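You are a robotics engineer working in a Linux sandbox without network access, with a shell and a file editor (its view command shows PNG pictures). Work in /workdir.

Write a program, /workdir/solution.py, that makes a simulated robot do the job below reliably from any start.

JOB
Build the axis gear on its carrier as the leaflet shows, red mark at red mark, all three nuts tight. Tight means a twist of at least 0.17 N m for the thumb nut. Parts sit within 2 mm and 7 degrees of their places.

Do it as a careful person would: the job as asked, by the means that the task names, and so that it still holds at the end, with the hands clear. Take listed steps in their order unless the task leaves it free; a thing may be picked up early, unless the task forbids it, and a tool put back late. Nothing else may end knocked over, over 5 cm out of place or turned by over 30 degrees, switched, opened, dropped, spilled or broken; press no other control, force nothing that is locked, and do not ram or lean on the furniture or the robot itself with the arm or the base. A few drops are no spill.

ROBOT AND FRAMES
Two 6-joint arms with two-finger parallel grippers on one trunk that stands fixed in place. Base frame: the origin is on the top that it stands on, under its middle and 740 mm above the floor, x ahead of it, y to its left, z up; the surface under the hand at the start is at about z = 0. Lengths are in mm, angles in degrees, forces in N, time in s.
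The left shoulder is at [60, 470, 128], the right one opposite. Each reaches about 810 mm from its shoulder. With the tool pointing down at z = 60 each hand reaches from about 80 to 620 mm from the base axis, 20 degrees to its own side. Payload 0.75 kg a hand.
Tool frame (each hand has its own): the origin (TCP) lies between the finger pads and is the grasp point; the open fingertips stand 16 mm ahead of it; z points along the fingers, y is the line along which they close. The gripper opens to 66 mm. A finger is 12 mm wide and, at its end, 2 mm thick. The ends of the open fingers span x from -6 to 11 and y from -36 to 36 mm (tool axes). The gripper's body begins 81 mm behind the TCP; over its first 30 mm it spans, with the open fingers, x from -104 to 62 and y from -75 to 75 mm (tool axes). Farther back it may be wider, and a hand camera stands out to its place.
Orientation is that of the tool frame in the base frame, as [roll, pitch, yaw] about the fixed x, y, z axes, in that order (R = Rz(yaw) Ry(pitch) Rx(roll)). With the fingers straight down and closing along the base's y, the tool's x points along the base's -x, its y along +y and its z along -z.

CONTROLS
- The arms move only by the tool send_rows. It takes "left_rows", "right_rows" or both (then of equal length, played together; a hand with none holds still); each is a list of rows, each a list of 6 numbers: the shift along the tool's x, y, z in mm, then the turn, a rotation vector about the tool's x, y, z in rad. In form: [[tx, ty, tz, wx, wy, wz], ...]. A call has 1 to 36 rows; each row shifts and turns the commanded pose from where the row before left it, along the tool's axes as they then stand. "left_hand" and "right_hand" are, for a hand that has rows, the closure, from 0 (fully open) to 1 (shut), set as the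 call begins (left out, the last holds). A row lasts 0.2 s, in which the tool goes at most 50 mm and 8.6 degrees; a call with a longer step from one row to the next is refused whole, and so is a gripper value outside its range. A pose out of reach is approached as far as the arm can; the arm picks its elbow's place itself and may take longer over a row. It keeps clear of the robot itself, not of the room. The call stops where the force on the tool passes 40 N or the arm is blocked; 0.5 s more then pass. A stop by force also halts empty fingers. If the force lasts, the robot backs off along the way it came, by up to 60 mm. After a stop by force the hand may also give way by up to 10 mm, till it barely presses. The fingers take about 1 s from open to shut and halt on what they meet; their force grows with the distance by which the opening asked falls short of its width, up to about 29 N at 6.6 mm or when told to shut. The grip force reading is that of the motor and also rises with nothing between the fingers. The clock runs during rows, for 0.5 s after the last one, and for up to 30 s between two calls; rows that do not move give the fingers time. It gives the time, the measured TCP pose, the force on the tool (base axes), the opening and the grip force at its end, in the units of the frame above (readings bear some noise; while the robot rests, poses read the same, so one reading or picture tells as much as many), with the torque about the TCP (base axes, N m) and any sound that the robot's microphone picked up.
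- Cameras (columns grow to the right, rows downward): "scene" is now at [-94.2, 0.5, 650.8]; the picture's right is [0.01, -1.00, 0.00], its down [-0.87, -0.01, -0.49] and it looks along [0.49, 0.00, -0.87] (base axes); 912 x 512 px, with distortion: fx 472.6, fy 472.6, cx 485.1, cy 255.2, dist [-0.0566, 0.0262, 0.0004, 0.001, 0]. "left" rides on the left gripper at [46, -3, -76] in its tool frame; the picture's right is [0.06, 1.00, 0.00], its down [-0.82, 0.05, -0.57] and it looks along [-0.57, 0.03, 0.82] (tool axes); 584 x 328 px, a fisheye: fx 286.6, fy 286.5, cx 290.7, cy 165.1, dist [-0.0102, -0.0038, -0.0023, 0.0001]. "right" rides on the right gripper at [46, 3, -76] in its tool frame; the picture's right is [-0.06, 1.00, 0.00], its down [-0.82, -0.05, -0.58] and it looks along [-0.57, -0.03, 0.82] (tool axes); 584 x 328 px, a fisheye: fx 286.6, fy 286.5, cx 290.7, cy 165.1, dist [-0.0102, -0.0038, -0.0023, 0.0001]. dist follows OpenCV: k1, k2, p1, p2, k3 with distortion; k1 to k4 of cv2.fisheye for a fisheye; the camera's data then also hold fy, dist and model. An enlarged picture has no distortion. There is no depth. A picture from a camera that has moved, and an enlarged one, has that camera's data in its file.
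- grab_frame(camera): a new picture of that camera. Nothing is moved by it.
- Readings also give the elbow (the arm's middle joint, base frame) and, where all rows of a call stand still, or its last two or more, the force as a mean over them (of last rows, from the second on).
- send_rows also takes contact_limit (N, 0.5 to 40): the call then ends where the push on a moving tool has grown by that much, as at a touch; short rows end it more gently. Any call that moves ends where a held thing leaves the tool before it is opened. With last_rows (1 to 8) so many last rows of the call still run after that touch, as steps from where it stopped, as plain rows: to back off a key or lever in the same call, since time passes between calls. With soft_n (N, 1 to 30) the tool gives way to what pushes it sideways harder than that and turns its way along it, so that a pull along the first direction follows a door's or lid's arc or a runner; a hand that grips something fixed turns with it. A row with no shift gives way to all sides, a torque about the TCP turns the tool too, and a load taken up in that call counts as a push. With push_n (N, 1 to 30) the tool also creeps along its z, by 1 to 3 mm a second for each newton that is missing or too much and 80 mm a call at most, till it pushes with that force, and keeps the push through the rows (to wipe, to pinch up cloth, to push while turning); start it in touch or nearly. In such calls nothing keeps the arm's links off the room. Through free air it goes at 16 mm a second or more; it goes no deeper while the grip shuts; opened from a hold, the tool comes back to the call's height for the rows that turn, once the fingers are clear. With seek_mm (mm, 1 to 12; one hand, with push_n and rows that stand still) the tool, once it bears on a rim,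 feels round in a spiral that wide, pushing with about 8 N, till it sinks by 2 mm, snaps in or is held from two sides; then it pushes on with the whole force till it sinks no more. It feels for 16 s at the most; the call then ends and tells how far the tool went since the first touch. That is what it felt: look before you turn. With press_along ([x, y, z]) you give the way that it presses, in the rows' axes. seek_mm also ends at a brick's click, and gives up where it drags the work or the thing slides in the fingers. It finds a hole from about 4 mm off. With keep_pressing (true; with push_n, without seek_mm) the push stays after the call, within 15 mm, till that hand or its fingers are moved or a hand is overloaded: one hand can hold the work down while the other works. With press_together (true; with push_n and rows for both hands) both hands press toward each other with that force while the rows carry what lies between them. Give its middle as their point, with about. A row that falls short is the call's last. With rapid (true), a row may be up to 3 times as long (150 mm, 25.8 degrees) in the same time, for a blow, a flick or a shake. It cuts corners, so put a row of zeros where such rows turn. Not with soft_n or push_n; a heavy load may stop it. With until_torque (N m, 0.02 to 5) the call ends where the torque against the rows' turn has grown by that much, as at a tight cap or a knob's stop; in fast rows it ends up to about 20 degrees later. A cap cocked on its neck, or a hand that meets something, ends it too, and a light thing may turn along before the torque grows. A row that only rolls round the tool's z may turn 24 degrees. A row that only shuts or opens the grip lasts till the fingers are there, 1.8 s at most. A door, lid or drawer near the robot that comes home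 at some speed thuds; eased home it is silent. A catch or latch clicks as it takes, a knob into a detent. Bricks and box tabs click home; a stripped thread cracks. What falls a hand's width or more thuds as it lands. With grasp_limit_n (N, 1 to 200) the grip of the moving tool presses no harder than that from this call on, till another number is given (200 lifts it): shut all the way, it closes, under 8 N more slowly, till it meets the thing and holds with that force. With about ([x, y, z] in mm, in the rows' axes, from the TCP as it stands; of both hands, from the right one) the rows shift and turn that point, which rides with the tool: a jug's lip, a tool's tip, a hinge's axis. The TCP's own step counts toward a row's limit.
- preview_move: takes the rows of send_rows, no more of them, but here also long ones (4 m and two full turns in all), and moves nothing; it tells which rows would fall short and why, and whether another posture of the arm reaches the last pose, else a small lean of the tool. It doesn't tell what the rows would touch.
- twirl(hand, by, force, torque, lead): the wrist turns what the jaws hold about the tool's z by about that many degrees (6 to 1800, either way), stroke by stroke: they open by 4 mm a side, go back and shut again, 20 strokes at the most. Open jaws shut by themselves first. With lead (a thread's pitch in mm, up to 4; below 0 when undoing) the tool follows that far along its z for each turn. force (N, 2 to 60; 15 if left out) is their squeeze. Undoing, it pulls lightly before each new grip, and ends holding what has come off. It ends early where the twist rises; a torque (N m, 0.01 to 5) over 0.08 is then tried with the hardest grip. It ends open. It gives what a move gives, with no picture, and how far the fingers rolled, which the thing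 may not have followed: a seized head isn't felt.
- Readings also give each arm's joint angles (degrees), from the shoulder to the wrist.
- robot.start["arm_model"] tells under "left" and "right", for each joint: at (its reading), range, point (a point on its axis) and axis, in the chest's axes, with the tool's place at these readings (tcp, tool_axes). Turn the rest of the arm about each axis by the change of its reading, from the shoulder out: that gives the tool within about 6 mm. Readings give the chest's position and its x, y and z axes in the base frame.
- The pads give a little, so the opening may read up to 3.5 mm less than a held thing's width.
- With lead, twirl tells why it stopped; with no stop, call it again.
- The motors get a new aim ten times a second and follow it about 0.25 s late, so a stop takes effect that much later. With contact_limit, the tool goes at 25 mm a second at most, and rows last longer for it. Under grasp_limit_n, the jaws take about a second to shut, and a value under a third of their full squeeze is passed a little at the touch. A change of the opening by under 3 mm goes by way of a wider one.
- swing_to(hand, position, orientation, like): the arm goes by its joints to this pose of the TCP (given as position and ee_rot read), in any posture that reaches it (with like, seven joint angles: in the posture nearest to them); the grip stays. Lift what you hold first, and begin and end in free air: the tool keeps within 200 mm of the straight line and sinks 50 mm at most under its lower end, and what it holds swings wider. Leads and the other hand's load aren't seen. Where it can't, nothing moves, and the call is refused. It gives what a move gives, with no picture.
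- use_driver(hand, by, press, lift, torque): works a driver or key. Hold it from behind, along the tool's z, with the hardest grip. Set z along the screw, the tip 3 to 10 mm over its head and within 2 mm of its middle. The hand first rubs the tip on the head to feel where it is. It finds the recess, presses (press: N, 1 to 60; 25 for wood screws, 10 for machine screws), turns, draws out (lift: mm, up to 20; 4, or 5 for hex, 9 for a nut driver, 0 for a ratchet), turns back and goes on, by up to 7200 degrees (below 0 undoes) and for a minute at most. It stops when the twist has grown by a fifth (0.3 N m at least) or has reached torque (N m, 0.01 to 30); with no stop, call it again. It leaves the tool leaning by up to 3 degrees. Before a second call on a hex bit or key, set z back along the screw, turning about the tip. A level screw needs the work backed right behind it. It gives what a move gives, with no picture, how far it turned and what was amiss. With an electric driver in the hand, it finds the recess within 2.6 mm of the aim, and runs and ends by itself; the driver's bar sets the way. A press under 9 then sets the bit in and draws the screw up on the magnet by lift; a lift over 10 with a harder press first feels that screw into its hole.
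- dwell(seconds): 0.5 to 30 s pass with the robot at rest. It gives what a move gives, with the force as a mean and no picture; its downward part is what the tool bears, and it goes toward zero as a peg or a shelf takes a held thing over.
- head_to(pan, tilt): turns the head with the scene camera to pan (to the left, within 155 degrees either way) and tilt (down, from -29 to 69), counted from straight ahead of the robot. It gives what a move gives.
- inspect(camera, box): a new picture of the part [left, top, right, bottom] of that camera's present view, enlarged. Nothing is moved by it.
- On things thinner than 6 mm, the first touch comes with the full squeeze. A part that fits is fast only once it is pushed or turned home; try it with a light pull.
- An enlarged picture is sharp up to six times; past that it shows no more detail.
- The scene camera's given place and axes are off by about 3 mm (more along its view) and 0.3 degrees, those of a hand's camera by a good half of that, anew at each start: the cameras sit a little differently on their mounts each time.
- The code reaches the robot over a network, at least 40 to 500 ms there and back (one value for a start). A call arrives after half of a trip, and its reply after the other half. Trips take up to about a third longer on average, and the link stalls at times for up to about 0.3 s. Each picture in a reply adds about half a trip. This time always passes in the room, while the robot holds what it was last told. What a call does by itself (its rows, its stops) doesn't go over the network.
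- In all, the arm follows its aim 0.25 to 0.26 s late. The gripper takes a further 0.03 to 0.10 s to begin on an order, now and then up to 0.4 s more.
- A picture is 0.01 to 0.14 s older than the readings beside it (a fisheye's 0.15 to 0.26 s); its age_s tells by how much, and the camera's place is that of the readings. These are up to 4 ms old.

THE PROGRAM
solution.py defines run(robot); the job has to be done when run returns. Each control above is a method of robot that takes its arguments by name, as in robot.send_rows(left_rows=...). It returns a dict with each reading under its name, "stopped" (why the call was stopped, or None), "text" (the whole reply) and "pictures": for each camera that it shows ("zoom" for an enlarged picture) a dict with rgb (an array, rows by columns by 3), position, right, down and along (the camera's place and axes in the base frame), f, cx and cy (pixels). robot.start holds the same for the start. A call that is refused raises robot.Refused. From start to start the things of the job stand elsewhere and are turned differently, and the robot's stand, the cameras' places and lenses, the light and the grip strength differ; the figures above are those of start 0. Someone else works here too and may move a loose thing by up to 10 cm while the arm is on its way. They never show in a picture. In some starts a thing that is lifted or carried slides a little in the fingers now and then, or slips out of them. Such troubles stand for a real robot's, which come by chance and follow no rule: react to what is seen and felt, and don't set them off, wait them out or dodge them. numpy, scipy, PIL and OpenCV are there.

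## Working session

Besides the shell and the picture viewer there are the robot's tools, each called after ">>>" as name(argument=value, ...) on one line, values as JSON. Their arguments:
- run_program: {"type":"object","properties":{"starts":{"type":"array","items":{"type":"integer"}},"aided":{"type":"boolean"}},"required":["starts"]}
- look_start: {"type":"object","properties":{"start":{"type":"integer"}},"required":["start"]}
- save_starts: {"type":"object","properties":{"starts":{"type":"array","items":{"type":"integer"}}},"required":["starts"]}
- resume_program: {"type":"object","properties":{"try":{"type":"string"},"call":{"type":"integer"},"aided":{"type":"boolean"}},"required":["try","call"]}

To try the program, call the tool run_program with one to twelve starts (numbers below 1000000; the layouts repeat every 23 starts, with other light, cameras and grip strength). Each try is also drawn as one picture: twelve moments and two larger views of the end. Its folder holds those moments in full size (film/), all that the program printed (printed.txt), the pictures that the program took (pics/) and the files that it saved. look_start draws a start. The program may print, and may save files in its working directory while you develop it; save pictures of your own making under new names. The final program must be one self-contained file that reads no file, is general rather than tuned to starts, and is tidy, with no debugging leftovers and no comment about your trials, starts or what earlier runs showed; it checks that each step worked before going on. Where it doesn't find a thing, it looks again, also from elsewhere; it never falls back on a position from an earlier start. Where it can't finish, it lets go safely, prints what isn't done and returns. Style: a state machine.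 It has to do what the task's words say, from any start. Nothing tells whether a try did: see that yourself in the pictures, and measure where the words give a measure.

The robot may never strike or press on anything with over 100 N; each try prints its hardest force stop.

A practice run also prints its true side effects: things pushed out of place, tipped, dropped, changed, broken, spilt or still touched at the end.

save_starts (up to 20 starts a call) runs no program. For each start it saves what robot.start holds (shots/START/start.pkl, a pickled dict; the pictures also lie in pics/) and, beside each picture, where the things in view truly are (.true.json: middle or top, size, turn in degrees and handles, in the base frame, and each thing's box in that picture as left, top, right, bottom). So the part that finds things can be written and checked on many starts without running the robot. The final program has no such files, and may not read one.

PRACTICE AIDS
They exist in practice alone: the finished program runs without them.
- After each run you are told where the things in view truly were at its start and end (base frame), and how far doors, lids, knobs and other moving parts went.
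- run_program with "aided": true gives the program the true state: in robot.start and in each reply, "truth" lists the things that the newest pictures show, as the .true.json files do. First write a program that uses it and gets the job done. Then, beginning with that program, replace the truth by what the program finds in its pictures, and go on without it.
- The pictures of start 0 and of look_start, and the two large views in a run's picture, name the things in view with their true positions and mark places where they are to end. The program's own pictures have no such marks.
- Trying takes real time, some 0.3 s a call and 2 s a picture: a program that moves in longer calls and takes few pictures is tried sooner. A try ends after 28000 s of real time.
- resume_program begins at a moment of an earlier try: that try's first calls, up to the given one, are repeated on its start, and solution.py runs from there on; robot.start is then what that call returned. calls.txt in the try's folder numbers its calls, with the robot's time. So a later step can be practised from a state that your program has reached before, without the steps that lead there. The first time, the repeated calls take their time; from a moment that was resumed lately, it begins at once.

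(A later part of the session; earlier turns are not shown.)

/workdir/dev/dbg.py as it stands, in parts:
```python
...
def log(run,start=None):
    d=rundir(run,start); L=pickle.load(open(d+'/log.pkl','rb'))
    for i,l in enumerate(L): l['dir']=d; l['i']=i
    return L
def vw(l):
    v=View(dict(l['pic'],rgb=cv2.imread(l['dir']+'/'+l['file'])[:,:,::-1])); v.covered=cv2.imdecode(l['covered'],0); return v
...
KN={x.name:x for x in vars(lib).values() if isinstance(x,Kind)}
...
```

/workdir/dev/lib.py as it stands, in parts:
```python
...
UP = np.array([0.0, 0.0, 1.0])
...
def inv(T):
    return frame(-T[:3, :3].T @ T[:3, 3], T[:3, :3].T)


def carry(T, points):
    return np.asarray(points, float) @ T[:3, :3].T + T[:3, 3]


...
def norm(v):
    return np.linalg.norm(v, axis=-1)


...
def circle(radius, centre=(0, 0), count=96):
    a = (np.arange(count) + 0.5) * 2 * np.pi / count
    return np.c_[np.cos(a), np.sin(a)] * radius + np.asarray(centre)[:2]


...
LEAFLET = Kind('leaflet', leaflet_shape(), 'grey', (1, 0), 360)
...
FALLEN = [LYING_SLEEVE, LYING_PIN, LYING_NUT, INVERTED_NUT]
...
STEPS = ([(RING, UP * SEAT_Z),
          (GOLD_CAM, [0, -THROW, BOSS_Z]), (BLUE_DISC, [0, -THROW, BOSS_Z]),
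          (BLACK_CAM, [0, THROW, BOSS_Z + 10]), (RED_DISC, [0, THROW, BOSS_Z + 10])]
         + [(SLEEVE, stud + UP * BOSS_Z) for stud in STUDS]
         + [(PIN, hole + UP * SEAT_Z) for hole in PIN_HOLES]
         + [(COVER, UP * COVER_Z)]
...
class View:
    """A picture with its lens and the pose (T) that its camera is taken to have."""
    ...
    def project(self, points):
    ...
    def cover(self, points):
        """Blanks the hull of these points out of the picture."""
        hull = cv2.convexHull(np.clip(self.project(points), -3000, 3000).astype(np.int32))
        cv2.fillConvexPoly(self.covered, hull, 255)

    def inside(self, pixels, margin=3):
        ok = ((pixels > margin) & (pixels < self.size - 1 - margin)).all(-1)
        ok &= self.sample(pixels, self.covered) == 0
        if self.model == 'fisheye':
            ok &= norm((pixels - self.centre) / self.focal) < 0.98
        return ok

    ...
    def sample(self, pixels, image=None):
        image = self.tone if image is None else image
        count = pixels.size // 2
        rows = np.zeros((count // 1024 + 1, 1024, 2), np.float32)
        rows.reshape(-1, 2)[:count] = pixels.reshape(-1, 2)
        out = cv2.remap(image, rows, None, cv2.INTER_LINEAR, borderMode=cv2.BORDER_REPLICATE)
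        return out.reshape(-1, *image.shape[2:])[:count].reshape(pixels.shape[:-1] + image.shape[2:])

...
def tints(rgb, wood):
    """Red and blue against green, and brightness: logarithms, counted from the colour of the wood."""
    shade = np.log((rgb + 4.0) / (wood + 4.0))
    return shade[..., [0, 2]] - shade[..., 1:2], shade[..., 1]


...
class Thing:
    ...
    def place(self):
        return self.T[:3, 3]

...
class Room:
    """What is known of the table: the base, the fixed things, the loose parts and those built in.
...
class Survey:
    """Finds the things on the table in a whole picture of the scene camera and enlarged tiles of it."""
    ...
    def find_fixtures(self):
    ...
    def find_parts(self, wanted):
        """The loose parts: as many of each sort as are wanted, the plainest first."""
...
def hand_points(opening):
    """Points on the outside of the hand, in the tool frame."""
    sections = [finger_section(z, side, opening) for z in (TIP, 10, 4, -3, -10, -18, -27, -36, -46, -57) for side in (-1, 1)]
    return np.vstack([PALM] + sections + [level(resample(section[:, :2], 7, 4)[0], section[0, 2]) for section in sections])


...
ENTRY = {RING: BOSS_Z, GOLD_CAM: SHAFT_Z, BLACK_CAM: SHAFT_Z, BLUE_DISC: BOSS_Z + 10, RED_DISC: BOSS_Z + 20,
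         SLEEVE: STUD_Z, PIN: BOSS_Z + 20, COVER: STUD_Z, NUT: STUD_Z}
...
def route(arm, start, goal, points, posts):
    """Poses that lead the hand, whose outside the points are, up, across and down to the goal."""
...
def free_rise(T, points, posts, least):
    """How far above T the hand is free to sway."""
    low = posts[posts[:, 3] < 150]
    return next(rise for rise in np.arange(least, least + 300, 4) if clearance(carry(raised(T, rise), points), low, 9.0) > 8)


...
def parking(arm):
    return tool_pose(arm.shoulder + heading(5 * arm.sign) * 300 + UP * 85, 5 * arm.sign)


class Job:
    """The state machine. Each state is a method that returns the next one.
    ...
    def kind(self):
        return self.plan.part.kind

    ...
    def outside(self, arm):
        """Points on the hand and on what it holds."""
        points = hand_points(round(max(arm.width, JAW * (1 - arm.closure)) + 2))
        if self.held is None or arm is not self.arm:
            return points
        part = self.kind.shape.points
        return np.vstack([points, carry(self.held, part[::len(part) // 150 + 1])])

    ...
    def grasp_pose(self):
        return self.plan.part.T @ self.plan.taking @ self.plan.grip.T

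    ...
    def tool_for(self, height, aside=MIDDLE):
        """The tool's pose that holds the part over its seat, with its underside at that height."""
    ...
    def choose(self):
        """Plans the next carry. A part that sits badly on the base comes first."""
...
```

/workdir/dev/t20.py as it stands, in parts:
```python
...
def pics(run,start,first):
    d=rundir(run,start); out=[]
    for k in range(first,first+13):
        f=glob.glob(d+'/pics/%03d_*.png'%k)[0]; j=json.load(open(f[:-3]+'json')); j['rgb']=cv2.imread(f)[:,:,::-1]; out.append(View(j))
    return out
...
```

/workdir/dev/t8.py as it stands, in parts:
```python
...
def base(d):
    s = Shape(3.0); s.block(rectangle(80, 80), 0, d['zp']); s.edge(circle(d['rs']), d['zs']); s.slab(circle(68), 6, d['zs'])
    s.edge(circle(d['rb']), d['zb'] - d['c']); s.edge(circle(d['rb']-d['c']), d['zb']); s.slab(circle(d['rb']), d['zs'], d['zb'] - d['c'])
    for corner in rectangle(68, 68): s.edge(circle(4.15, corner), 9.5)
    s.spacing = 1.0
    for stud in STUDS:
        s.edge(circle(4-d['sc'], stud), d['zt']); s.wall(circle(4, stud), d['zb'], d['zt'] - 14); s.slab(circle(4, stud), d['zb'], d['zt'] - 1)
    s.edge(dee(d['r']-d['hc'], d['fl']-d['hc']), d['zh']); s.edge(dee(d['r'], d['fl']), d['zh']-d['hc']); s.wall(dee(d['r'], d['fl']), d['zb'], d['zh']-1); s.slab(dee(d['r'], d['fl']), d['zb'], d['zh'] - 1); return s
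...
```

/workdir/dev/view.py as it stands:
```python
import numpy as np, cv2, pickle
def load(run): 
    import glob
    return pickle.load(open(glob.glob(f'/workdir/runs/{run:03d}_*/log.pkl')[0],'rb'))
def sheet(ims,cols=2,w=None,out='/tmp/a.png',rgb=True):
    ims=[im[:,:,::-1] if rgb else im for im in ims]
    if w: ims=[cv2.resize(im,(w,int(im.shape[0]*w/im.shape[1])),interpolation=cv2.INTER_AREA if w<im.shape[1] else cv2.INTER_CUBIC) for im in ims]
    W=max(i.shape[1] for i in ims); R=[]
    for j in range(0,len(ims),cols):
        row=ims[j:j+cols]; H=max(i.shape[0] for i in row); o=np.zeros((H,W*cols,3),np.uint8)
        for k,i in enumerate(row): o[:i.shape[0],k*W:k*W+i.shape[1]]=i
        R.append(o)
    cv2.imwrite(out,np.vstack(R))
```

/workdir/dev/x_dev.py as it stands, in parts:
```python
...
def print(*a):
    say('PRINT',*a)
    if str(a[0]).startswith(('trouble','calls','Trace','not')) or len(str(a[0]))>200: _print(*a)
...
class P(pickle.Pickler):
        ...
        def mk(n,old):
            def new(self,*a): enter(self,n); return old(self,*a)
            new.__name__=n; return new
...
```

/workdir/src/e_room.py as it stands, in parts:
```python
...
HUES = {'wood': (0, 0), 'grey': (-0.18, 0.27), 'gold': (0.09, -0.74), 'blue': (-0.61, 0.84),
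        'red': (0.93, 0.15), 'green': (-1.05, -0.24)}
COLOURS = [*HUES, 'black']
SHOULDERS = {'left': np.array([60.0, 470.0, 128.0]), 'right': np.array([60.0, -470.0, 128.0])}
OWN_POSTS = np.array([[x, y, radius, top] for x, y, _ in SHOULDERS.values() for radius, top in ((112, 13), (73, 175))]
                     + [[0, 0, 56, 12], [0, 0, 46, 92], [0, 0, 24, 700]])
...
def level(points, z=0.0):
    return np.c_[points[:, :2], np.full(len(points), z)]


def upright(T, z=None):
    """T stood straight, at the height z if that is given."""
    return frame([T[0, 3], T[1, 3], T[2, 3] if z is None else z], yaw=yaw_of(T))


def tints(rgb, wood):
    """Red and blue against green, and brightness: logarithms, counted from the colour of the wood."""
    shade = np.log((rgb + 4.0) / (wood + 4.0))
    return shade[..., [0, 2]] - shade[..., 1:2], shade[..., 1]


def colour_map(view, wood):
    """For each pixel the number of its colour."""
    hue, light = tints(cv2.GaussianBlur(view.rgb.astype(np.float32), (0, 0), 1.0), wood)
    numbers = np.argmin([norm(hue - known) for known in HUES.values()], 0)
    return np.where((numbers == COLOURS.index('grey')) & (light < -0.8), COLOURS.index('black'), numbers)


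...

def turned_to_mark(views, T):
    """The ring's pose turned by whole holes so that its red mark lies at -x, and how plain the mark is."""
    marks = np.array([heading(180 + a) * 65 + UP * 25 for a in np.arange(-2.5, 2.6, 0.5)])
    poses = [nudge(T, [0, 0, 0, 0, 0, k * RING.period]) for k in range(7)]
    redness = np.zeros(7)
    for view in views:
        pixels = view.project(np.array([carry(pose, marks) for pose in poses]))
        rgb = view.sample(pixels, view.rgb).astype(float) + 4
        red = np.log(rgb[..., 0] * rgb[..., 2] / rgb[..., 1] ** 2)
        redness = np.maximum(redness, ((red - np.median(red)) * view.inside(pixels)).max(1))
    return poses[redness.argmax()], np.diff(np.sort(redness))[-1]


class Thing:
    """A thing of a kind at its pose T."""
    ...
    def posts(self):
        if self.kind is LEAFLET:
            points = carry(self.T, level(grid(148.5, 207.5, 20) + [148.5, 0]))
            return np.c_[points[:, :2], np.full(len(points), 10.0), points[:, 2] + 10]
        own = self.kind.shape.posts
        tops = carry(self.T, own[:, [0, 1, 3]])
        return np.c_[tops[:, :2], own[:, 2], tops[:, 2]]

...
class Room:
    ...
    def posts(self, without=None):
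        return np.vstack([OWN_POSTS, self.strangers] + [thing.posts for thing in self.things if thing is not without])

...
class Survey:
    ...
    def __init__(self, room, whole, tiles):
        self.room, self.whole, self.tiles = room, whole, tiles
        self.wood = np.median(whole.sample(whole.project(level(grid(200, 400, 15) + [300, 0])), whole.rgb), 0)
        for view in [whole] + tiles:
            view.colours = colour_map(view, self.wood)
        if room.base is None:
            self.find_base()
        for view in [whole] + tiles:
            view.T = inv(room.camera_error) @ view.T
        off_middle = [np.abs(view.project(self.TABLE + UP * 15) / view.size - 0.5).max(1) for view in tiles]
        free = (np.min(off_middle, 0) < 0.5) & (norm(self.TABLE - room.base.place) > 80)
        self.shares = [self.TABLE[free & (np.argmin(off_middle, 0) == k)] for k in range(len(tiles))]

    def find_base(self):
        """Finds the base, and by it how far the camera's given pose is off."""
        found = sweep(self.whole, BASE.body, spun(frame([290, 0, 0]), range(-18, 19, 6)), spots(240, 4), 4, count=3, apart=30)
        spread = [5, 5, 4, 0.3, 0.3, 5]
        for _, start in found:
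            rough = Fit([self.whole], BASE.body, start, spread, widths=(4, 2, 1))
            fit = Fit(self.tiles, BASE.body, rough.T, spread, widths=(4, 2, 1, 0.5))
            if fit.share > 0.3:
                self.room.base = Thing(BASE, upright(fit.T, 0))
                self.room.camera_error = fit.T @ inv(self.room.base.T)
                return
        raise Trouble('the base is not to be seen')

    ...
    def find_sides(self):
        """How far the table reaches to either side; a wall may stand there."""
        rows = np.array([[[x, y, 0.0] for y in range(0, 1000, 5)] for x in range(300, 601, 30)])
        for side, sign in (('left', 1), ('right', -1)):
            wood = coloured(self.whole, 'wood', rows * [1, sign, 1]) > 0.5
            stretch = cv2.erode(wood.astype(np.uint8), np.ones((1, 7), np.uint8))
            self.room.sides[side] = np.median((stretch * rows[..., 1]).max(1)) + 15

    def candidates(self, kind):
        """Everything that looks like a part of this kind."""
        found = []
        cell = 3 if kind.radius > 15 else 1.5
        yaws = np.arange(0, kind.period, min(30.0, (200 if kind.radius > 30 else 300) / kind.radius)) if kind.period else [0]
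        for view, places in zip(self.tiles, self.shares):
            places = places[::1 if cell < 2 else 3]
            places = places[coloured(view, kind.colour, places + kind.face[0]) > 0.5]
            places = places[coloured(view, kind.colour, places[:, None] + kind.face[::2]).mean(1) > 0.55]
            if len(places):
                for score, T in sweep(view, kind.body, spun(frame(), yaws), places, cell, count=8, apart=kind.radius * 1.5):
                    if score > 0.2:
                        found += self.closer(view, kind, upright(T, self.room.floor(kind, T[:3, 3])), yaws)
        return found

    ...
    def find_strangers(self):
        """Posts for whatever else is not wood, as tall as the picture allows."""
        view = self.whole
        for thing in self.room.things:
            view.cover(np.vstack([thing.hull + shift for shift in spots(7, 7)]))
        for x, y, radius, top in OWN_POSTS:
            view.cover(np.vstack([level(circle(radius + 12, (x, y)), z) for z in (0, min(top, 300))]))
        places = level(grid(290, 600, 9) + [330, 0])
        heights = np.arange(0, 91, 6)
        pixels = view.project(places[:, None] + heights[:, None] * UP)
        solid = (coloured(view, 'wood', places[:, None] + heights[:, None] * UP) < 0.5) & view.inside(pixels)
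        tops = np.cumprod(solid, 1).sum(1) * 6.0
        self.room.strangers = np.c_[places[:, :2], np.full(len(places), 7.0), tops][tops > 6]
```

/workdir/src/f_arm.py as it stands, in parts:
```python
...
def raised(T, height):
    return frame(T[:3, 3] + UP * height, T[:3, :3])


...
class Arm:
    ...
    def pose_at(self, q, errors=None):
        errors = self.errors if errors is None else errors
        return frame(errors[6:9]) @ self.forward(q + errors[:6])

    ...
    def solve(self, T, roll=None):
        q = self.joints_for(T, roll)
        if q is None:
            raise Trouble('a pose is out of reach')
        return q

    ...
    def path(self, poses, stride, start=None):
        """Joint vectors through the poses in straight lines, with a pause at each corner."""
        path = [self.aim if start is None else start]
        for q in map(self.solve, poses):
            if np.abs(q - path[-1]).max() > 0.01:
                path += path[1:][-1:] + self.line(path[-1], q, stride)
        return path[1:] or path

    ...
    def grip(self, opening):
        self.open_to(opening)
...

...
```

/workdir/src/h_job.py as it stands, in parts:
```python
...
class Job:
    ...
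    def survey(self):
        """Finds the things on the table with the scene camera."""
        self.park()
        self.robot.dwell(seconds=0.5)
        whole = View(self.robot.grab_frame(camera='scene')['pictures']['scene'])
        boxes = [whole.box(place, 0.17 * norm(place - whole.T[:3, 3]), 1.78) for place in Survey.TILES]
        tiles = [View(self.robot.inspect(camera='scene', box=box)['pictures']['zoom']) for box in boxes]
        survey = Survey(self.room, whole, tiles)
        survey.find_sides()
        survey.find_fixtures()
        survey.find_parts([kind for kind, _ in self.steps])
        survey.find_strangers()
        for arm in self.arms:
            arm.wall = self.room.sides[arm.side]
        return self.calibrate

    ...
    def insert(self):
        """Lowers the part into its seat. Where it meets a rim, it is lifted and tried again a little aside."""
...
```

```bash
cd /workdir/dev; cat mk.py build.py x_dev.py x_exp1.py dbg.py t20.py; ls ../runs
```

```text
"""python mk.py [RUN[_START] CALL] [--stop EXPR] [--at STATE] [--x file]: dev build, optionally resuming a checkpoint"""
import sys,glob,re,argparse,build
ap=argparse.ArgumentParser(); ap.add_argument('run',nargs='?'); ap.add_argument('call',nargs='?',type=int); ap.add_argument('--stop'); ap.add_argument('--at'); ap.add_argument('--x'); a=ap.parse_args()
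s=build.source(); open('/workdir/dev/lib.py','w').write(s)
job=s[s.index('    # states'):]; job=job[:job.index('\ndef run(')] if '\ndef run(' in job else job
states=sorted(set(re.findall(r'def (\w+)\(self\):',job))&set(re.findall(r'self\.(\w+)\b(?![(.\[])',s)+['begin']))
ck=None
if a.run:
    r=a.run.split('_'); d=sorted(glob.glob('/workdir/runs/%03d_start%s'%(int(r[0]),r[1] if len(r)>1 else '*')))[0]
    ck=sorted(glob.glob(d+'/ck/%04d_*.pkl'%a.call),key=lambda f:__import__('os').path.getmtime(f))[0]; print(ck)
s+='\n\nSTATES=%r\nRESUME=%r\nAT=%r\n'%(states,ck,a.at)+('STOP=lambda job,name: %s\n'%a.stop if a.stop else '')
if a.x: s+=open('/workdir/dev/'+a.x).read()
s+=open('/workdir/dev/x_dev.py').read()
open('/workdir/solution.py','w').write(s); compile(s,'s','exec'); print(states)
import glob,sys
def source(): return '\n\n'.join(open(f).read() for f in sorted(glob.glob('/workdir/src/*.py')))
if __name__=='__main__':
    s=source(); open('/workdir/dev/lib.py','w').write(s)
    for f in sys.argv[1:]: s+='\n\n'+open('/workdir/dev/'+f).read()
    open('/workdir/solution.py','w').write(s); compile(s,'s','exec'); print(len(s.splitlines()),'lines')
# ---- dev harness: logs, checkpoints
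import pickle,time,os,sys,json,traceback,zlib,io
np.set_printoptions(suppress=True,linewidth=200,precision=2)
LOG=[]; OUT=open('trace.txt','w'); CTX={}
_print=print
def print(*a):
    say('PRINT',*a)
    if str(a[0]).startswith(('trouble','calls','Trace','not')) or len(str(a[0]))>200: _print(*a)
def say(*a): _print('[%d %.0f]'%(CTX['robot'].n,CTX['robot'].t),*a,file=OUT,flush=True)
class Spy:
    def __init__(s,r,n): s.r=r; s.n=n; s.start=r.start; s.Refused=r.Refused; s.t=0
    def __getattr__(s,k):
        def f(**a):
            s.n+=1; rep=getattr(s.r,k)(**a); s.t=rep.get('t',s.t) or s.t
            odd=[x for x in a if x in('push_n','seek_mm','contact_limit')]
            if k not in('dwell','send_rows','inspect','grab_frame','swing_to','head_to') or rep['stopped'] or odd or any(w in rep['text'] for w in('ound','short','reach')): say('  TEXT',k,rep['stopped'],'|',brief(rep['text']))
            return rep
        return f
def brief(t): return ' / '.join(l for l in t.splitlines() if not l.startswith(('t:','left_','right_','chest','head pan')))[:600]
def keep(tag,view,**k):
    os.makedirs('v',exist_ok=True); name='v/%04d_%s.jpg'%(len(LOG),tag.replace(' ','_')); cv2.imwrite(name,view.rgb[:,:,::-1],[cv2.IMWRITE_JPEG_QUALITY,97,cv2.IMWRITE_JPEG_SAMPLING_FACTOR,cv2.IMWRITE_JPEG_SAMPLING_FACTOR_444])
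    view.entry=dict(tag=tag,file=name,call=CTX['robot'].n,fits=[],covered=cv2.imencode('.png',view.covered)[1],pic=dict(f=view.focal[0],fy=view.focal[1],cx=view.centre[0],cy=view.centre[1],model=view.model,dist=view.dist,position=view.T[:3,3],right=view.T[:3,0],down=view.T[:3,1],along=view.T[:3,2]),**k)
    LOG.append(view.entry)
KINDS={k.name:k for k in list(globals().values()) if isinstance(k,Kind)}; SHN={id(k.shape):n for n,k in KINDS.items()}
def wrapm(cls,name,after):
    old=getattr(cls,name)
    def new(self,*a,**k):
        r=old(self,*a,**k); after(self,r,*a,**k); return r
    new.__name__=name; setattr(cls,name,new)
def _look(self,v,*a,**k): keep(CTX.get('state','')+'_'+CTX.get('kind',''),v,tool=self.pose,q=self.q,width=self.width,side=self.side); say('  look',len(LOG)-1)
wrapm(Arm,'look',_look)
def _fit(self,r,views,bodies,start,spread,others=(),*a,**k):
    e=getattr(views[0],'entry',None)
    if e is not None:
        e['fits'].append(dict(bodies=[(SHN.get(id(s)),T) for s,T in bodies],others=[(SHN.get(id(s)),T) for s,T in others],start=start,T=self.T,share=self.share,spread=spread))
        if not CTX.get('mute'): say('    fit',SHN.get(id(bodies[0][0])),'share %.2f n %d'%(self.share,self.count),step_between(start,self.T))
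wrapm(Fit,'__init__',_fit)
def _miss(self,r,p): say('  miss',r,'dq',self.q-self.aim,'F',np.array(self.reply[self.side+'_contact_force']))
wrapm(Arm,'miss',_miss)
wrapm(Arm,'grip',lambda self,r,o,**k:say('  grip',o,'->',self.width,self.reply[self.side+'_grip_force']))
class P(pickle.Pickler):
    def persistent_id(s,o): return 'robot' if isinstance(o,Spy) else ('kind',o.name) if isinstance(o,Kind) else None
    def reducer_override(s,o):
        if type(o).__name__ in CLASSES and not isinstance(o,type): return (dict,([('__cls__',type(o).__name__)],),None,None,iter(o.__dict__.items()))
        return NotImplemented
def _fs(self,T): say('  SEAT',self.kind.name,None if T is None else step_between(self.plan.goal,T))
wrapm(Job,'find_at_seat',_fs)
def _sv(self,r,room,whole,tiles):
    for v in [whole]+tiles: keep('survey',v)
wrapm(Survey,'__init__',_sv)
wrapm(Survey,'find_parts',lambda self,r,w:say('  FOUND',' | '.join('%s %.0f %.0f %.0f s%.2f'%(t.kind.name,*t.place,t.score) for t in self.room.loose),'|| rest',' '.join('%s %.2f'%(t.kind.name,t.score) for t in sorted(r,key=lambda t:-t.score) if not any(map(t.clashes,self.room.loose)))[:150]))
CLASSES=('Job','Arm','Room','Thing','Plan','Grip')
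def revive(o,memo):
    if id(o) in memo: return memo[id(o)]
    if isinstance(o,dict) and '__cls__' in o:
        x=memo[id(o)]=object.__new__(globals()[o['__cls__']]); x.__dict__.update({k:revive(v,memo) for k,v in o.items() if k!='__cls__'}); return x
    if type(o) is list: x=memo[id(o)]=[]; x.extend(revive(v,memo) for v in o); return x
    if type(o) is tuple: return tuple(revive(v,memo) for v in o)
    return o
def load_job(path,spy):
    class U(pickle.Unpickler):
        def persistent_load(s,p): return spy if p=='robot' else KINDS[p[1]]
    raw=U(io.BytesIO(zlib.decompress(open(path,'rb').read()))).load(); d=dict(raw); d['job']=revive(raw['job'],{}); return d
def checkpoint(job,name):
    os.makedirs('ck',exist_ok=True)
    for a in job.arms:
        a.reply={k:v for k,v in a.reply.items() if k!='pictures'}; a.lens=dict(a.lens,rgb=np.zeros_like(a.lens['rgb']))
    b=io.BytesIO(); P(b).dump(dict(job=job,state=name,n=job.robot.n)); open('ck/%04d_%s.pkl'%(job.robot.n,name),'wb').write(zlib.compress(b.getvalue(),1))
def enter(job,name):
    CTX['state']=name; CTX['kind']=job.steps[0][0].name if job.steps else ''
    p=job.plan
    say('==',name,CTX['kind'],*( (p.arm.side,'lean',p.grip.lean,'cost %.1f'%p.cost,'relay %s'%p.rest.place if p.rest else '',p.part.kind.name,p.part.place) if name=='approach' else ()))
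    checkpoint(job,name); pickle.dump(LOG,open('log.pkl','wb'))
    if CTX.get('stop') and CTX['stop'](job,name): raise SystemExit
def instrument(names):
    for n in names:
        def mk(n,old):
            def new(self,*a): enter(self,n); return old(self,*a)
            new.__name__=n; return new
        setattr(Job,n,mk(n,getattr(Job,n)))
import inspect as _i
instrument(STATES)
def run(robot):
    spy=CTX['robot']=Spy(robot,0); CTX['stop']=globals().get('STOP'); t0=time.time()
    try:
        if RESUME:
            d=load_job(RESUME,spy); job=d['job']; spy.n=d['n']; state=getattr(job,globals().get('AT') or d['state'])
            for k,v in Job.__dict__.get('DEFAULTS',{}).items(): job.__dict__.setdefault(k,v)
            if 'PATCH' in globals(): PATCH(job)
        else:
            job=Job(spy); state=job.begin
            if 'PATCH0' in globals(): PATCH0(job)
        job.run(state)
    except SystemExit: pass
    except Exception: say(traceback.format_exc()); print(traceback.format_exc()[-400:])
    pickle.dump(LOG,open('log.pkl','wb')); print('calls',spy.n,'real %.0f s'%(time.time()-t0),'left',len(job.steps))

_bf=best_fit
def best_fit(view,kind,poses,*a):
    CTX['mute']=1; f=_bf(view,kind,poses,*a); CTX['mute']=0; e=getattr(view,'entry',None)
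    if e is not None:
        F=e['fits'][-4:]; n=[x for x in F if x['bodies'][0][0]==kind.name and x['T'] is not f.T]; e['fits']=[x for x in e['fits'] if not any(x is y for y in n)]; e['fits'][-1]['start']=poses[0]
        say('    best',kind.name,'share %.2f n %d'%(f.share,f.count),step_between(poses[0],f.T),'rivals',' '.join('%.2f@%.0f'%(x['share'],norm(x['T'][:3,3]-f.T[:3,3])) for x in n if norm(x['T'][:3,3]-f.T[:3,3])>.7))
    return f

_follow=Arm.follow
def follow(arm,path,**k):
    ok=_follow(arm,path,**k)
    if CTX.get('state') in('tighten','prove'): say('   ','turn' if k else 'back','pos',arm.pose[:3,3],'d',arm.pose[:3,3]-arm.pose_at(path[-1])[:3,3],'q6 %.1f/%.1f'%(arm.q[5],path[-1][5]),'w',arm.width,'Fz',arm.push,'Tz',arm.reply[arm.side+'_torque'][2])
    return ok
Arm.follow=follow
import os
START=int(os.getcwd().split('start')[-1])
def tq(arm): return np.array(arm.reply[arm.side+'_torque'])
def rep(arm,tag): say('   ',tag,'pos',arm.pose[:3,3],'aim',arm.pose_at(arm.aim)[:3,3],'q6 %.1f/%.1f'%(arm.q[5],arm.aim[5]),'w',arm.width,'F',np.array(arm.reply[arm.side+'_contact_force']),'Tq',tq(arm))
def tighten(self):
    arm=self.arm; n=len([t for t in self.room.built if t.kind is NUT])
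    arm.go(arm.path([self.tool_for(STUD_Z-7)],3.0)); rep(arm,'pushed')
    for k in range(13):
        arm.open_to(0); z0=arm.pose[2,3]
        ok=arm.follow([arm.aim]*(3*(k>0))+arm.stroke(155,1.25*(155-arm.sign*arm.aim[5])/360,23.0),until_torque=0.25); rep(arm,'turn')
        if not ok: break
        arm.open_to(28); arm.go([arm.aim]*2+arm.stroke(-155,0,23.0)); rep(arm,'back')
    if not ok and n==0:
        arm.take(self.robot.dwell(seconds=0.5)); rep(arm,'dwell')
        if arm.sign*arm.q[5]>80:
            arm.open_to(28); arm.go([arm.aim]*2+arm.stroke(0,0,23.0)); rep(arm,'back'); arm.grip(0)
        for j in range(8 if START==0 else 2):
            arm.follow(arm.stroke(arm.sign*arm.aim[5]+(3 if j<4 else 12),0,3.0)); rep(arm,'more')
    return self.release
def pictures(job,tag):
    job.park(); r=job.robot
    whole=View(r.grab_frame(camera='scene')['pictures']['scene']); keep(tag+'_whole',whole)
    for place in Survey.TILES: keep(tag+'_tile',View(r.inspect(camera='scene',box=whole.box(place,0.17*norm(place-whole.T[:3,3]),1.78))['pictures']['zoom']))
def drop(self):
    arm,part=self.arm,self.plan.part; posts=self.room.posts(part)
    places=level(grid(130,330,20)+[270,0]); free=np.array([(norm(posts[:,:2]-p[:2])-posts[:,2]).min() for p in places])
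    places=places[(free>40)&(norm(places-arm.shoulder)<480)&(norm(places-part.place)>80)]
    p=places[np.random.RandomState(len(self.steps)).randint(len(places))]; T=arm.pose.copy(); T[:3,3]=p+UP*(T[2,3]+70)
    T=arm.pose_at(arm.joints_for(tool_pose(T[:3,3]),arm.q[5])); self.lift_to(T)
    arm.open_to(45); d=unit(np.cross(UP,p-arm.shoulder))
    arm.follow(arm.path([frame(d*60)@T],20.0)); say('dropped',part.kind.name,p); self.held=None
    self.room.loose.remove(part); self.room.strangers=np.vstack([self.room.strangers,[*p[:2],30,25]]); self.steps.pop(0)
    if len(self.steps)%4==0: pictures(self,'after')
    return self.choose
def PATCH0(job):
    if START in (0,4):
        Job.tighten=tighten; job.steps=[s for s in STEPS if s[0] in (SLEEVE,COVER,NUT)][:6]
    else:
        Job.bring=Job.set_down=drop; job.steps=[(k,UP*50) for k in (PIN,SLEEVE,NUT,PIN,GOLD_CAM,NUT,COVER,SLEEVE,NUT,PIN,BLUE_DISC,RING)]
        Job.seat_of=lambda s,k,p:s.room.base.T@frame(p+[-52,0,0] if k in(PIN,SLEEVE,NUT) else p); old=Job.calibrate
        def calibrate(self): pictures(self,'before'); return old(self)
        Job.calibrate=calibrate
    sv=Survey.find_parts; Survey.find_parts=lambda s,w:sv(s,[k for k,_ in STEPS])
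import pickle,glob,json,numpy as np,cv2
from view import sheet,load
import lib; from lib import *
np.set_printoptions(suppress=True,linewidth=200,precision=2)
def draw(view, bodies, T, others=(), zoom=1, img=None, colour=(0, 255, 0),gamma=1):
    if img is None:
        img = cv2.resize(view.rgb, None, fx=zoom, fy=zoom, interpolation=cv2.INTER_CUBIC)
        if gamma!=1: img=((img/255.)**gamma*255).astype(np.uint8)
    p, _ = view.visible_edges(bodies, T, others)
    for u in (view.project(carry(T, p)) + 0.5) * zoom - 0.5:
        cv2.circle(img, tuple(np.round(u * 16).astype(int)), 12, colour, -1, cv2.LINE_AA, 4)
    return img
def truth(k): return json.load(open(f'/workdir/shots/{k%23}/pics/000_scene.true.json'))['things']
def rundir(run,start=None): return sorted(glob.glob(f'/workdir/runs/{run:03d}_start{"*" if start is None else start}'))[0]
def log(run,start=None):
    d=rundir(run,start); L=pickle.load(open(d+'/log.pkl','rb'))
    for i,l in enumerate(L): l['dir']=d; l['i']=i
    return L
def vw(l):
    v=View(dict(l['pic'],rgb=cv2.imread(l['dir']+'/'+l['file'])[:,:,::-1])); v.covered=cv2.imdecode(l['covered'],0); return v
def shade(v,img=None):
    img=(v.rgb if img is None else img).copy(); m=cv2.resize(v.covered,img.shape[1::-1])
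    cv2.drawContours(img,cv2.findContours(m,cv2.RETR_LIST,cv2.CHAIN_APPROX_SIMPLE)[0],-1,(255,0,255),1); return img
def scatter(x,y,c,title,yr=None,w=330,h=280):
    im=np.full((h,w,3),255,np.uint8); x=np.array(x,float); y=np.array(y,float); x0,x1=x.min(),x.max()+1e-9; y0,y1=yr or (y.min(),y.max())
    P=lambda a,b:(int(35+(a-x0)/(x1-x0)*(w-45)),int(h-20-(b-y0)/(y1-y0)*(h-40)))
    for g in np.linspace(y0,y1,11): cv2.line(im,P(x0,g),P(x1,g),(215,)*3); cv2.putText(im,'%.1f'%g,(0,P(0,g)[1]+4),0,.38,(0,0,0))
    for a,b,k in zip(x,y,c): cv2.circle(im,P(a,b),2,k,-1)
    cv2.putText(im,'%s  x %.2f..%.2f'%(title,x0,x1),(35,12),0,.42,(0,0,0)); return im
KN={x.name:x for x in vars(lib).values() if isinstance(x,Kind)}
def named(L): return [(KN[n].shape,T) for n,T in L if n]
def show(run,start,ids,cols=3,w=500,fits=True,gamma=1):
    L=log(run,start); ims=[]
    for i in ids:
        v=vw(L[i]); img=shade(v); img=((img/255.)**gamma*255).astype(np.uint8)
        for f,c in zip(L[i]['fits'][-3:] if fits else [],[(0,255,0),(255,255,0),(0,255,255)]): img=draw(v,named(f['bodies']),f['T'],named(f['others']),img=img,colour=c)
        cv2.putText(img,'%d %s'%(i,L[i]['tag']),(5,20),0,.7,(255,255,255),2); ims.append(img)
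    sheet(ims,cols,w)
from dbg import *
import sys,time,os
def pics(run,start,first):
    d=rundir(run,start); out=[]
    for k in range(first,first+13):
        f=glob.glob(d+'/pics/%03d_*.png'%k)[0]; j=json.load(open(f[:-3]+'json')); j['rgb']=cv2.imread(f)[:,:,::-1]; out.append(View(j))
    return out
def rep(room,found): print('  ',' | '.join('%s %.0f %.0f s%.2f'%(t.kind.name,*t.place[:2],t.score) for t in room.loose if t.kind in FALLEN or t.kind is NUT or t.score<.6),'n',len(room.loose),'|| rest',' '.join('%s %.0f %.0f %.2f'%(t.kind.name,*t.place[:2],t.score) for t in sorted(found,key=lambda t:-t.score) if not any(map(t.clashes,room.loose)))[:200])
W=[k for k,_ in STEPS]
for a in sys.argv[1:]:
    room=Room(); t=time.time()
    if a=='x': V=pics(15,4,128)
    elif a[0]=='d': V=[vw(l) for l in log(15,int(a[1:])) if l['tag'].startswith('after')][:13]
    else: V=[View(p) for p in pickle.load(open(f'/workdir/runs/009_start{a}/pics.pkl','rb'))]
    S=Survey(room,V[0],V[1:]); S.find_fixtures(); f=S.find_parts(W); S.find_strangers(); print(a,'%.0fs'%(time.time()-t)); rep(room,f)
    pickle.dump(([(t.kind.name,t.T) for t in [room.base]],[(t.kind.name,t.T) for t in room.fixtures],[(t.kind.name,t.T) for t in room.loose],room.strangers),open(f'/tmp/room_{a}.pkl','wb'))
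003_start4
004_start4
005_start0
006_start0
007_start0
008_start0
009_start0
009_start1
009_start10
009_start11
009_start2
009_start3
009_start4
009_start5
009_start6
009_start7
009_start8
009_start9
010_start0
011_start0
012_start0
012_start1
013_start0
013_start1
013_start3
013_start5
014_start0
014_start1
014_start3
014_start6
015_start0
015_start2
015_start4
015_start5
```

```bash
cd /workdir/dev; python build.py >/dev/null; cat > t21.py <<'E'
from dbg import *
import sys,time
W=[k for k,_ in STEPS]
for a in sys.argv[1:]:
    V=[View(p) for p in pickle.load(open(f'/workdir/runs/009_start{a}/pics.pkl','rb'))]
    room=Room(); S=Survey(room,V[0],V[1:]); S.find_fixtures(); f=S.find_parts(W)
    out={}
    for t in room.loose:
        if t.kind.colour in('grey','black'):
            for v in V[1:]:
                px=v.project(carry(t.T,t.kind.face))
                if v.inside(px).all():
                    hue,l=tints(v.sample(px,v.rgb).astype(float),S.wood); out.setdefault(t.kind.name,[]).append('%.2f'%np.median(l)); break
    print(a,out,'n',len(room.loose),'|| rest',' '.join('%s %.0f %.0f %.2f'%(t.kind.name,*t.place[:2],t.score) for t in sorted(f,key=lambda t:-t.score) if not any(map(t.clashes,room.loose)))[:200],flush=True)
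E
ls ../runs/009_start0 ../runs/015_start5 | head -30; (python t21.py 0 2 4 6 > /tmp/o1 &  python t21.py 1 3 5 7 > /tmp/o2; wait); cat /tmp/o1 /tmp/o2
```

```text
../runs/009_start0:
calls.txt
film.png
pics.pkl
printed.txt
solution.py

../runs/015_start5:
calls.txt
ck
film
film.png
log.pkl
pics
printed.txt
solution.py
trace.txt
v
0 {'black cam': ['-1.82'], 'ring': ['-0.13'], 'thumb nut': ['-1.24', '-1.21', '-1.24'], 'pin': ['-0.33', '-0.43', '0.00', '-0.39', '-0.32', '0.13', '0.17']} n 19 || rest 
2 {'ring': ['0.35'], 'black cam': ['-1.62'], 'thumb nut': ['-1.16', '-0.85', '-1.13'], 'pin': ['0.12', '-0.32', '0.10', '-0.35', '-0.20', '-0.18', '0.42']} n 19 || rest lying pin 657 -194 0.47 pin 584 -595 0.47 pin 572 -597 0.45 pin 568 -87 0.45 lying pin 658 291 0.42 lying pin 661 -601 0.40
4 {'ring': ['0.24'], 'black cam': ['-1.30'], 'thumb nut': ['-0.82', '-1.12', '-1.08'], 'pin': ['0.16', '-0.41', '-0.26', '0.07', '0.14', '-0.23', '0.38']} n 19 || rest pin 582 -603 0.49 lying pin 657 -141 0.45 lying pin 612 -135 0.43
6 {'ring': ['0.35'], 'black cam': ['-1.52'], 'thumb nut': ['-0.92', '-1.25', '-0.90'], 'pin': ['0.12', '-0.38', '-0.44', '-0.45', '-0.49', '0.23', '-0.30']} n 19 || rest lying pin 664 68 0.43 lying thumb nut 417 577 0.41
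1 {'black cam': ['-1.56'], 'thumb nut': ['-1.16', '-0.84', '-1.10'], 'pin': ['0.18', '0.17', '-0.31', '-0.34', '0.21', '-0.21', '0.20'], 'ring': ['0.21']} n 19 || rest lying pin 635 -596 0.41 lying pin 627 -100 0.40
3 {'ring': ['0.34'], 'black cam': ['-1.74'], 'thumb nut': ['-1.21', '-1.11', '-0.96'], 'pin': ['-0.36', '-0.30', '-0.29', '-0.32', '0.12', '-0.24', '0.18']} n 19 || rest lying pin 569 71 0.41 lying pin 634 164 0.41
5 {'black cam': ['-1.39'], 'thumb nut': ['-1.20', '-0.91', '-1.13'], 'pin': ['0.12', '0.18', '-0.27', '-0.33', '-0.31', '-0.23', '0.37'], 'ring': ['0.18']} n 19 || rest pin 602 -105 0.46
7 {'black cam': ['-1.45'], 'ring': ['0.22'], 'thumb nut': ['-0.90', '-1.21', '-1.18'], 'pin': ['-0.13', '-0.22', '-0.21', '-0.18', '0.33', '0.38', '0.34']} n 19 || rest lying pin 652 -205 0.51 pin 661 -207 0.49 pin 644 -203 0.48 pin 632 -200 0.47 pin 623 -198 0.46 pin 612 -196 0.45 pin 563 -586 0.45
```

```bash
cd /workdir/dev; cat > /tmp/e.py <<'E'
import re
p='/workdir/src/e_room.py'; s=open(p).read()
s=s.replace("COLOURS = [*HUES, 'black']\n","")
a=s.index('def tints('); b=s.index('def turned_to_mark')
s=s[:a]+'''def colour_masks(view, wood):
    """For each colour the pixels that may show it. Hue and light count from the wood's; dull steel and shiny black overlap."""
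    shade = np.log((cv2.GaussianBlur(view.rgb.astype(np.float32), (0, 0), 1.0) + 4) / (wood + 4.0))
    hue, light = shade[..., [0, 2]] - shade[..., 1:2], shade[..., 1]
    nearest = np.argmin([norm(hue - known) for known in HUES.values()], 0)
    masks = {colour: nearest == k for k, colour in enumerate(HUES)}
    masks['black'], masks['grey'] = masks['grey'] & (light < -0.45), masks['grey'] & (light > -0.9)
    return {colour: mask.astype(np.float32) for colour, mask in masks.items()}


def coloured(view, colour, points):
    """How much each point shows that colour, from 0 to 1."""
    pixels = view.project(points)
    return view.sample(pixels, view.colours[colour]) * view.inside(pixels)


'''+s[b:]
s=s.replace("view.colours = colour_map(view, self.wood)","view.colours = colour_masks(view, self.wood)")
a=s.index("        off_middle = [np.abs"); b=s.index("    def find_base(self):")
s=s[:a]+'''        self.find_sides()
        self.find_fixtures()
        self.shares = self.share_out()

'''+s[b:]
s=s.replace('''    def candidates(self, kind):''','''    def share_out(self):
        """For each tile the places on the open table that it shows best."""
        room, places = self.room, self.TABLE
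        free = (norm(places - room.base.place) > 80) & (places[:, 1] < room.sides['left']) & (places[:, 1] > -room.sides['right'])
        for thing in room.fixtures:
            if thing.kind is LEAFLET:
                self.whole.cover(thing.hull)
        free &= self.whole.inside(self.whole.project(places))
        off_middle = np.array([np.abs(view.project(places + UP * 15) / view.size - 0.5).max(1) for view in self.tiles])
        return [places[free & (off_middle.min(0) < 0.5) & (off_middle.argmin(0) == k)] for k in range(len(self.tiles))]

    def candidates(self, kind):''')
open(p,'w').write(s)
p='/workdir/src/h_job.py'; s=open(p).read()
s=s.replace("        survey.find_sides()\n        survey.find_fixtures()\n","")
open(p,'w').write(s)
E
python /tmp/e.py; python build.py; sed -i 's/S.find_fixtures(); //' t20.py; python - <<'E'
import sys; sys.path.insert(0,'/workdir/dev')
from dbg import *
L=log(15,5); B=[l for l in L if l['tag'].startswith('before')]
print(len(B)); v=vw(B[0]); img=v.rgb.copy()
for x,y,r,top in OWN_POSTS:
    P=v.project(np.vstack([level(circle(r+12,(x,y)),z) for z in (0,min(top,300))])); cv2.polylines(img,[cv2.convexHull(P.astype(np.int32))],True,(255,0,255))
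cv2.circle(img,tuple(v.project(np.array([98.,-269,14])).astype(int)),14,(0,255,0))
sheet([img],1,1200)
E
(python t20.py x 0 2 d5 > /tmp/o1 &  python t20.py 1 7 4 d2 > /tmp/o2; wait); cat /tmp/o1 /tmp/o2
```

```text
1686 lines
52
x 40s
   thumb nut 250 -310 s0.80 | thumb nut 120 19 s0.78 | lying pin 385 -423 s0.49 | lying pin 444 -443 s0.43 n 14 || rest 
0 25s
   thumb nut 352 -412 s0.79 | thumb nut 310 -446 s0.78 | thumb nut 387 -293 s0.76 n 19 || rest 
2 26s
   thumb nut 339 -301 s0.79 | thumb nut 123 -278 s0.78 | thumb nut 275 -331 s0.78 n 19 || rest 
d5 27s
   thumb nut 439 -300 s0.81 | inverted thumb nut 125 -95 s0.70 | inverted thumb nut 98 -269 s0.70 | lying sleeve 164 147 s0.60 | lying pin 140 -336 s0.51 | lying pin 316 276 s0.45 n 19 || rest 
1 27s
   thumb nut 473 -157 s0.81 | thumb nut 140 -104 s0.78 | thumb nut 364 -174 s0.63 n 19 || rest 
7 25s
   thumb nut 139 -190 s0.81 | thumb nut 470 -226 s0.81 | thumb nut 327 -354 s0.80 | pin 81 13 s0.59 | pin 82 -24 s0.55 n 19 || rest 
4 27s
   thumb nut 134 -248 s0.80 | thumb nut 287 -368 s0.80 | thumb nut 250 -310 s0.79 n 19 || rest 
d2 27s
   thumb nut 123 -278 s0.78 | thumb nut 275 -331 s0.77 | inverted thumb nut 390 -146 s0.74 | lying sleeve 357 -349 s0.52 | lying pin 189 239 s0.52 n 19 || rest 
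```

View /tmp/a.png

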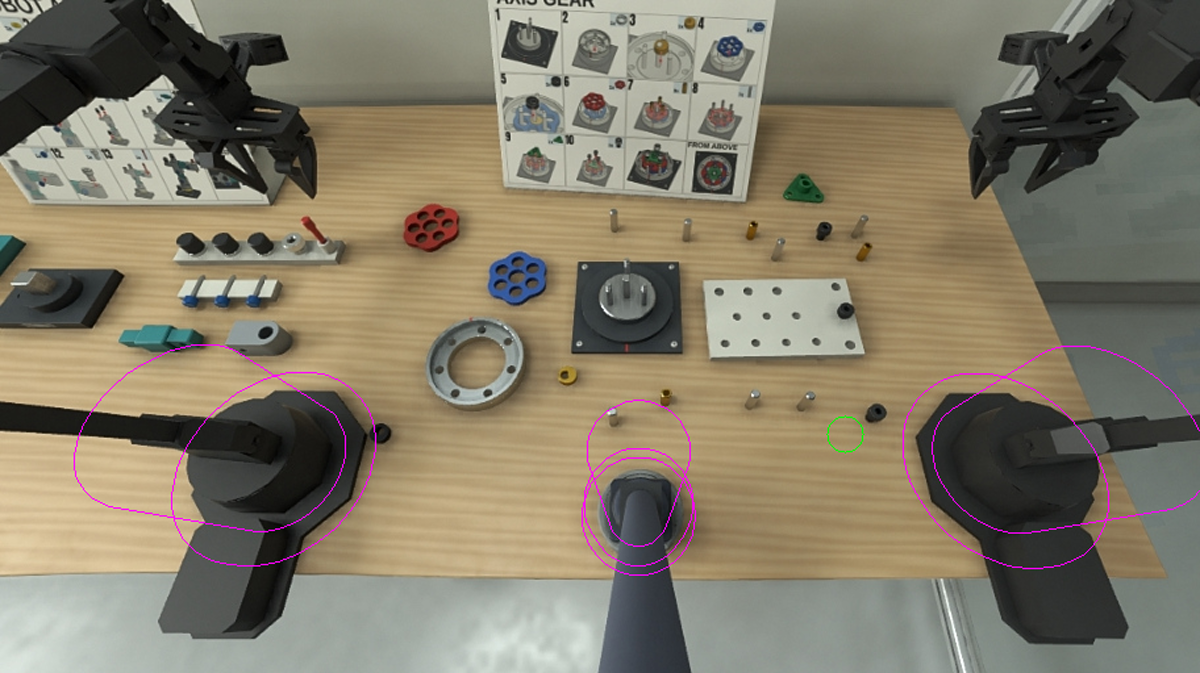

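```bash
cd /workdir/dev; sed -i 's/for z in (0, min(top, 300))/for z in (0, min(top, 175))/' ../src/e_room.py; python build.py; cat > t22.py <<'E'
from dbg import *
import sys,time
class R:
    start=pickle.load(open('/workdir/shots/0/start.pkl','rb')); Refused=KeyError
def load_room(a):
    b,f,l,s=pickle.load(open(f'/tmp/room_{a}.pkl','rb')); room=Room(); mk=lambda L:[Thing(KN[n],T) for n,T in L]
    room.base=mk(b)[0]; room.fixtures=mk(f); room.loose=mk(l); room.strangers=s; return room
if __name__=='__main__':
  for a in sys.argv[1:]:
    job=Job(R()); job.room=room=load_room(a); print('start',a,'base',room.base.place)
    for arm in job.arms: arm.wall=620 if arm.side=='right' else 900; arm.aim=arm.solve(parking(arm))
    n=0
    while job.steps and n<40:
        n+=1; t=time.time()
        try: job.choose()
        except Trouble as e: print('  TROUBLE',e); job.steps.pop(0); continue
        p=job.plan; t1=time.time()-t; arm=p.arm; msg=''
        try:
            g=job.grasp_pose(); rise=free_rise(g,hand_points(p.grip.opening),room.posts(),p.grip.depth+16); r1=route(arm,arm.pose_at(arm.aim),raised(g,rise),hand_points(p.grip.opening),room.posts())
            job.held=inv(p.grip.T); job.seen=room.base.T; arm.width=p.grip.width; arm.closure=1
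            goal=p.goal@p.grip.T if p.rest else job.tool_for(ENTRY[job.kind]); rise2=free_rise(goal,job.outside(arm),room.posts(p.part),20)
            r2=route(arm,raised(g,12),raised(goal,rise2),job.outside(arm),room.posts(p.part)); arm.aim=arm.solve(r2[-1]); msg='rise %d %d'%(rise,rise2)
        except Trouble as e: msg='ROUTE '+str(e)
        job.held=None
        if p.rest or p.cost>12 or 'ROUTE' in msg or t1>3 or p.part.kind in FALLEN: print('  %-18s %s %-5s lean %3d cost %.1f t %.1f+%.1f'%(p.part.kind.name,p.part.place,arm.side,p.grip.lean,p.cost,t1,time.time()-t-t1),'-> %s %s'%(p.rest.kind.name,p.rest.place) if p.rest else '',msg)
        if p.rest: room.loose=[p.rest if x is p.part else x for x in room.loose]
        else: room.loose.remove(p.part); p.part.T=upright(p.goal); room.built.append(p.part); job.steps.pop(0)
E
(python t22.py d5 0 1 2 > /tmp/o1 2>&1 &  python t22.py d2 7 4 > /tmp/o2 2>&1; wait); cat /tmp/o1 /tmp/o2
```

```text
1686 lines
start d5 base [303.15  17.12   0.  ]
  lying sleeve       [163.68 147.42   0.  ] left  lean -33 cost 12.3 t 1.7+0.0 -> sleeve [120.   155.29   0.  ] rise 28 20
  lying pin          [315.55 276.46   0.  ] left  lean -25 cost 10.6 t 1.5+0.0 -> pin [157.5  194.12   0.  ] rise 26 20
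  lying pin          [ 139.93 -335.83    0.  ] right lean -33 cost 19.3 t 2.1+0.0 -> pin [176.25 -58.24   0.  ] rise 26 20
  thumb nut          [ 438.53 -299.71    0.  ] right lean   0 cost 7.8 t 2.5+0.0 -> thumb nut [120.   0.   0.] rise 26 20
  inverted thumb nut [  97.93 -269.03    0.  ] left  lean  50 cost 35.5 t 1.0+0.0 -> lying thumb nut [157.5  116.47   0.  ] rise 29 20
  TROUBLE no thumb nut can be taken
  TROUBLE no thumb nut can be taken
start 0 base [302.33 -26.09   0.  ]
  gold cam           [405.14  -0.94   0.  ] right lean   0 cost 17.1 t 0.6+0.1 -> gold cam [ 120.   -174.71    0.  ] rise 23 20
start 1 base [311.04  72.68   0.  ]
  pin                [ 177.74 -259.32    0.  ] right lean -30 cost 12.4 t 0.1+0.0  rise 31 20
  thumb nut          [ 364.25 -174.19    0.  ] right lean   0 cost 8.1 t 1.9+0.0 -> thumb nut [120.   0.   0.] rise 26 20
  thumb nut          [ 473.1  -156.71    0.  ] right lean   0 cost 7.6 t 1.6+0.0 -> thumb nut [120.   0.   0.] rise 26 20
start 2 base [251.34  75.74   0.  ]
  thumb nut          [ 339.13 -300.55    0.  ] right lean   0 cost 7.5 t 3.1+0.0 -> thumb nut [120.   -19.41   0.  ] rise 26 20
  thumb nut          [ 123.14 -277.73    0.  ] right lean   0 cost 7.3 t 3.2+0.0 -> thumb nut [120.   -19.41   0.  ] rise 26 20
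start d2 base [251.36  75.75   0.  ]
  lying sleeve       [ 357.19 -349.      0.  ] right lean -41 cost 24.2 t 2.7+0.0 -> sleeve [120.   0.   0.] rise 28 20
  lying pin          [188.94 238.9    0.  ] left  lean -25 cost 9.3 t 1.3+0.0 -> pin [213.75 213.53   0.  ] rise 26 20
  inverted thumb nut [ 390.36 -146.23    0.  ] left  lean -41 cost 35.3 t 0.6+0.1 -> lying thumb nut [270.   232.94   0.  ] rise 29 20
  lying thumb nut    [270.   232.94   0.  ] left  lean -33 cost 14.8 t 0.8+0.0 -> thumb nut [270.   232.94   0.  ] rise 34 20
  thumb nut          [ 123.2  -277.69    0.  ] right lean   0 cost 7.3 t 3.2+0.0 -> thumb nut [120.   -19.41   0.  ] rise 26 20
start 7 base [255.99  67.03   0.  ]
  thumb nut          [ 139.19 -189.95    0.  ] right lean   0 cost 7.4 t 3.1+0.0 -> thumb nut [120.   0.   0.] rise 26 20
  thumb nut          [ 470.38 -226.07    0.  ] right lean -10 cost 8.0 t 2.8+0.0 -> thumb nut [120.   0.   0.] rise 26 20
start 4 base [254.12  69.33   0.  ]
  thumb nut          [ 134.32 -248.25    0.  ] right lean   0 cost 7.5 t 3.1+0.0 -> thumb nut [120.   0.   0.] rise 26 20
  thumb nut          [ 250.21 -309.69    0.  ] right lean   0 cost 7.2 t 3.3+0.0 -> thumb nut [120.   0.   0.] rise 26 20
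```

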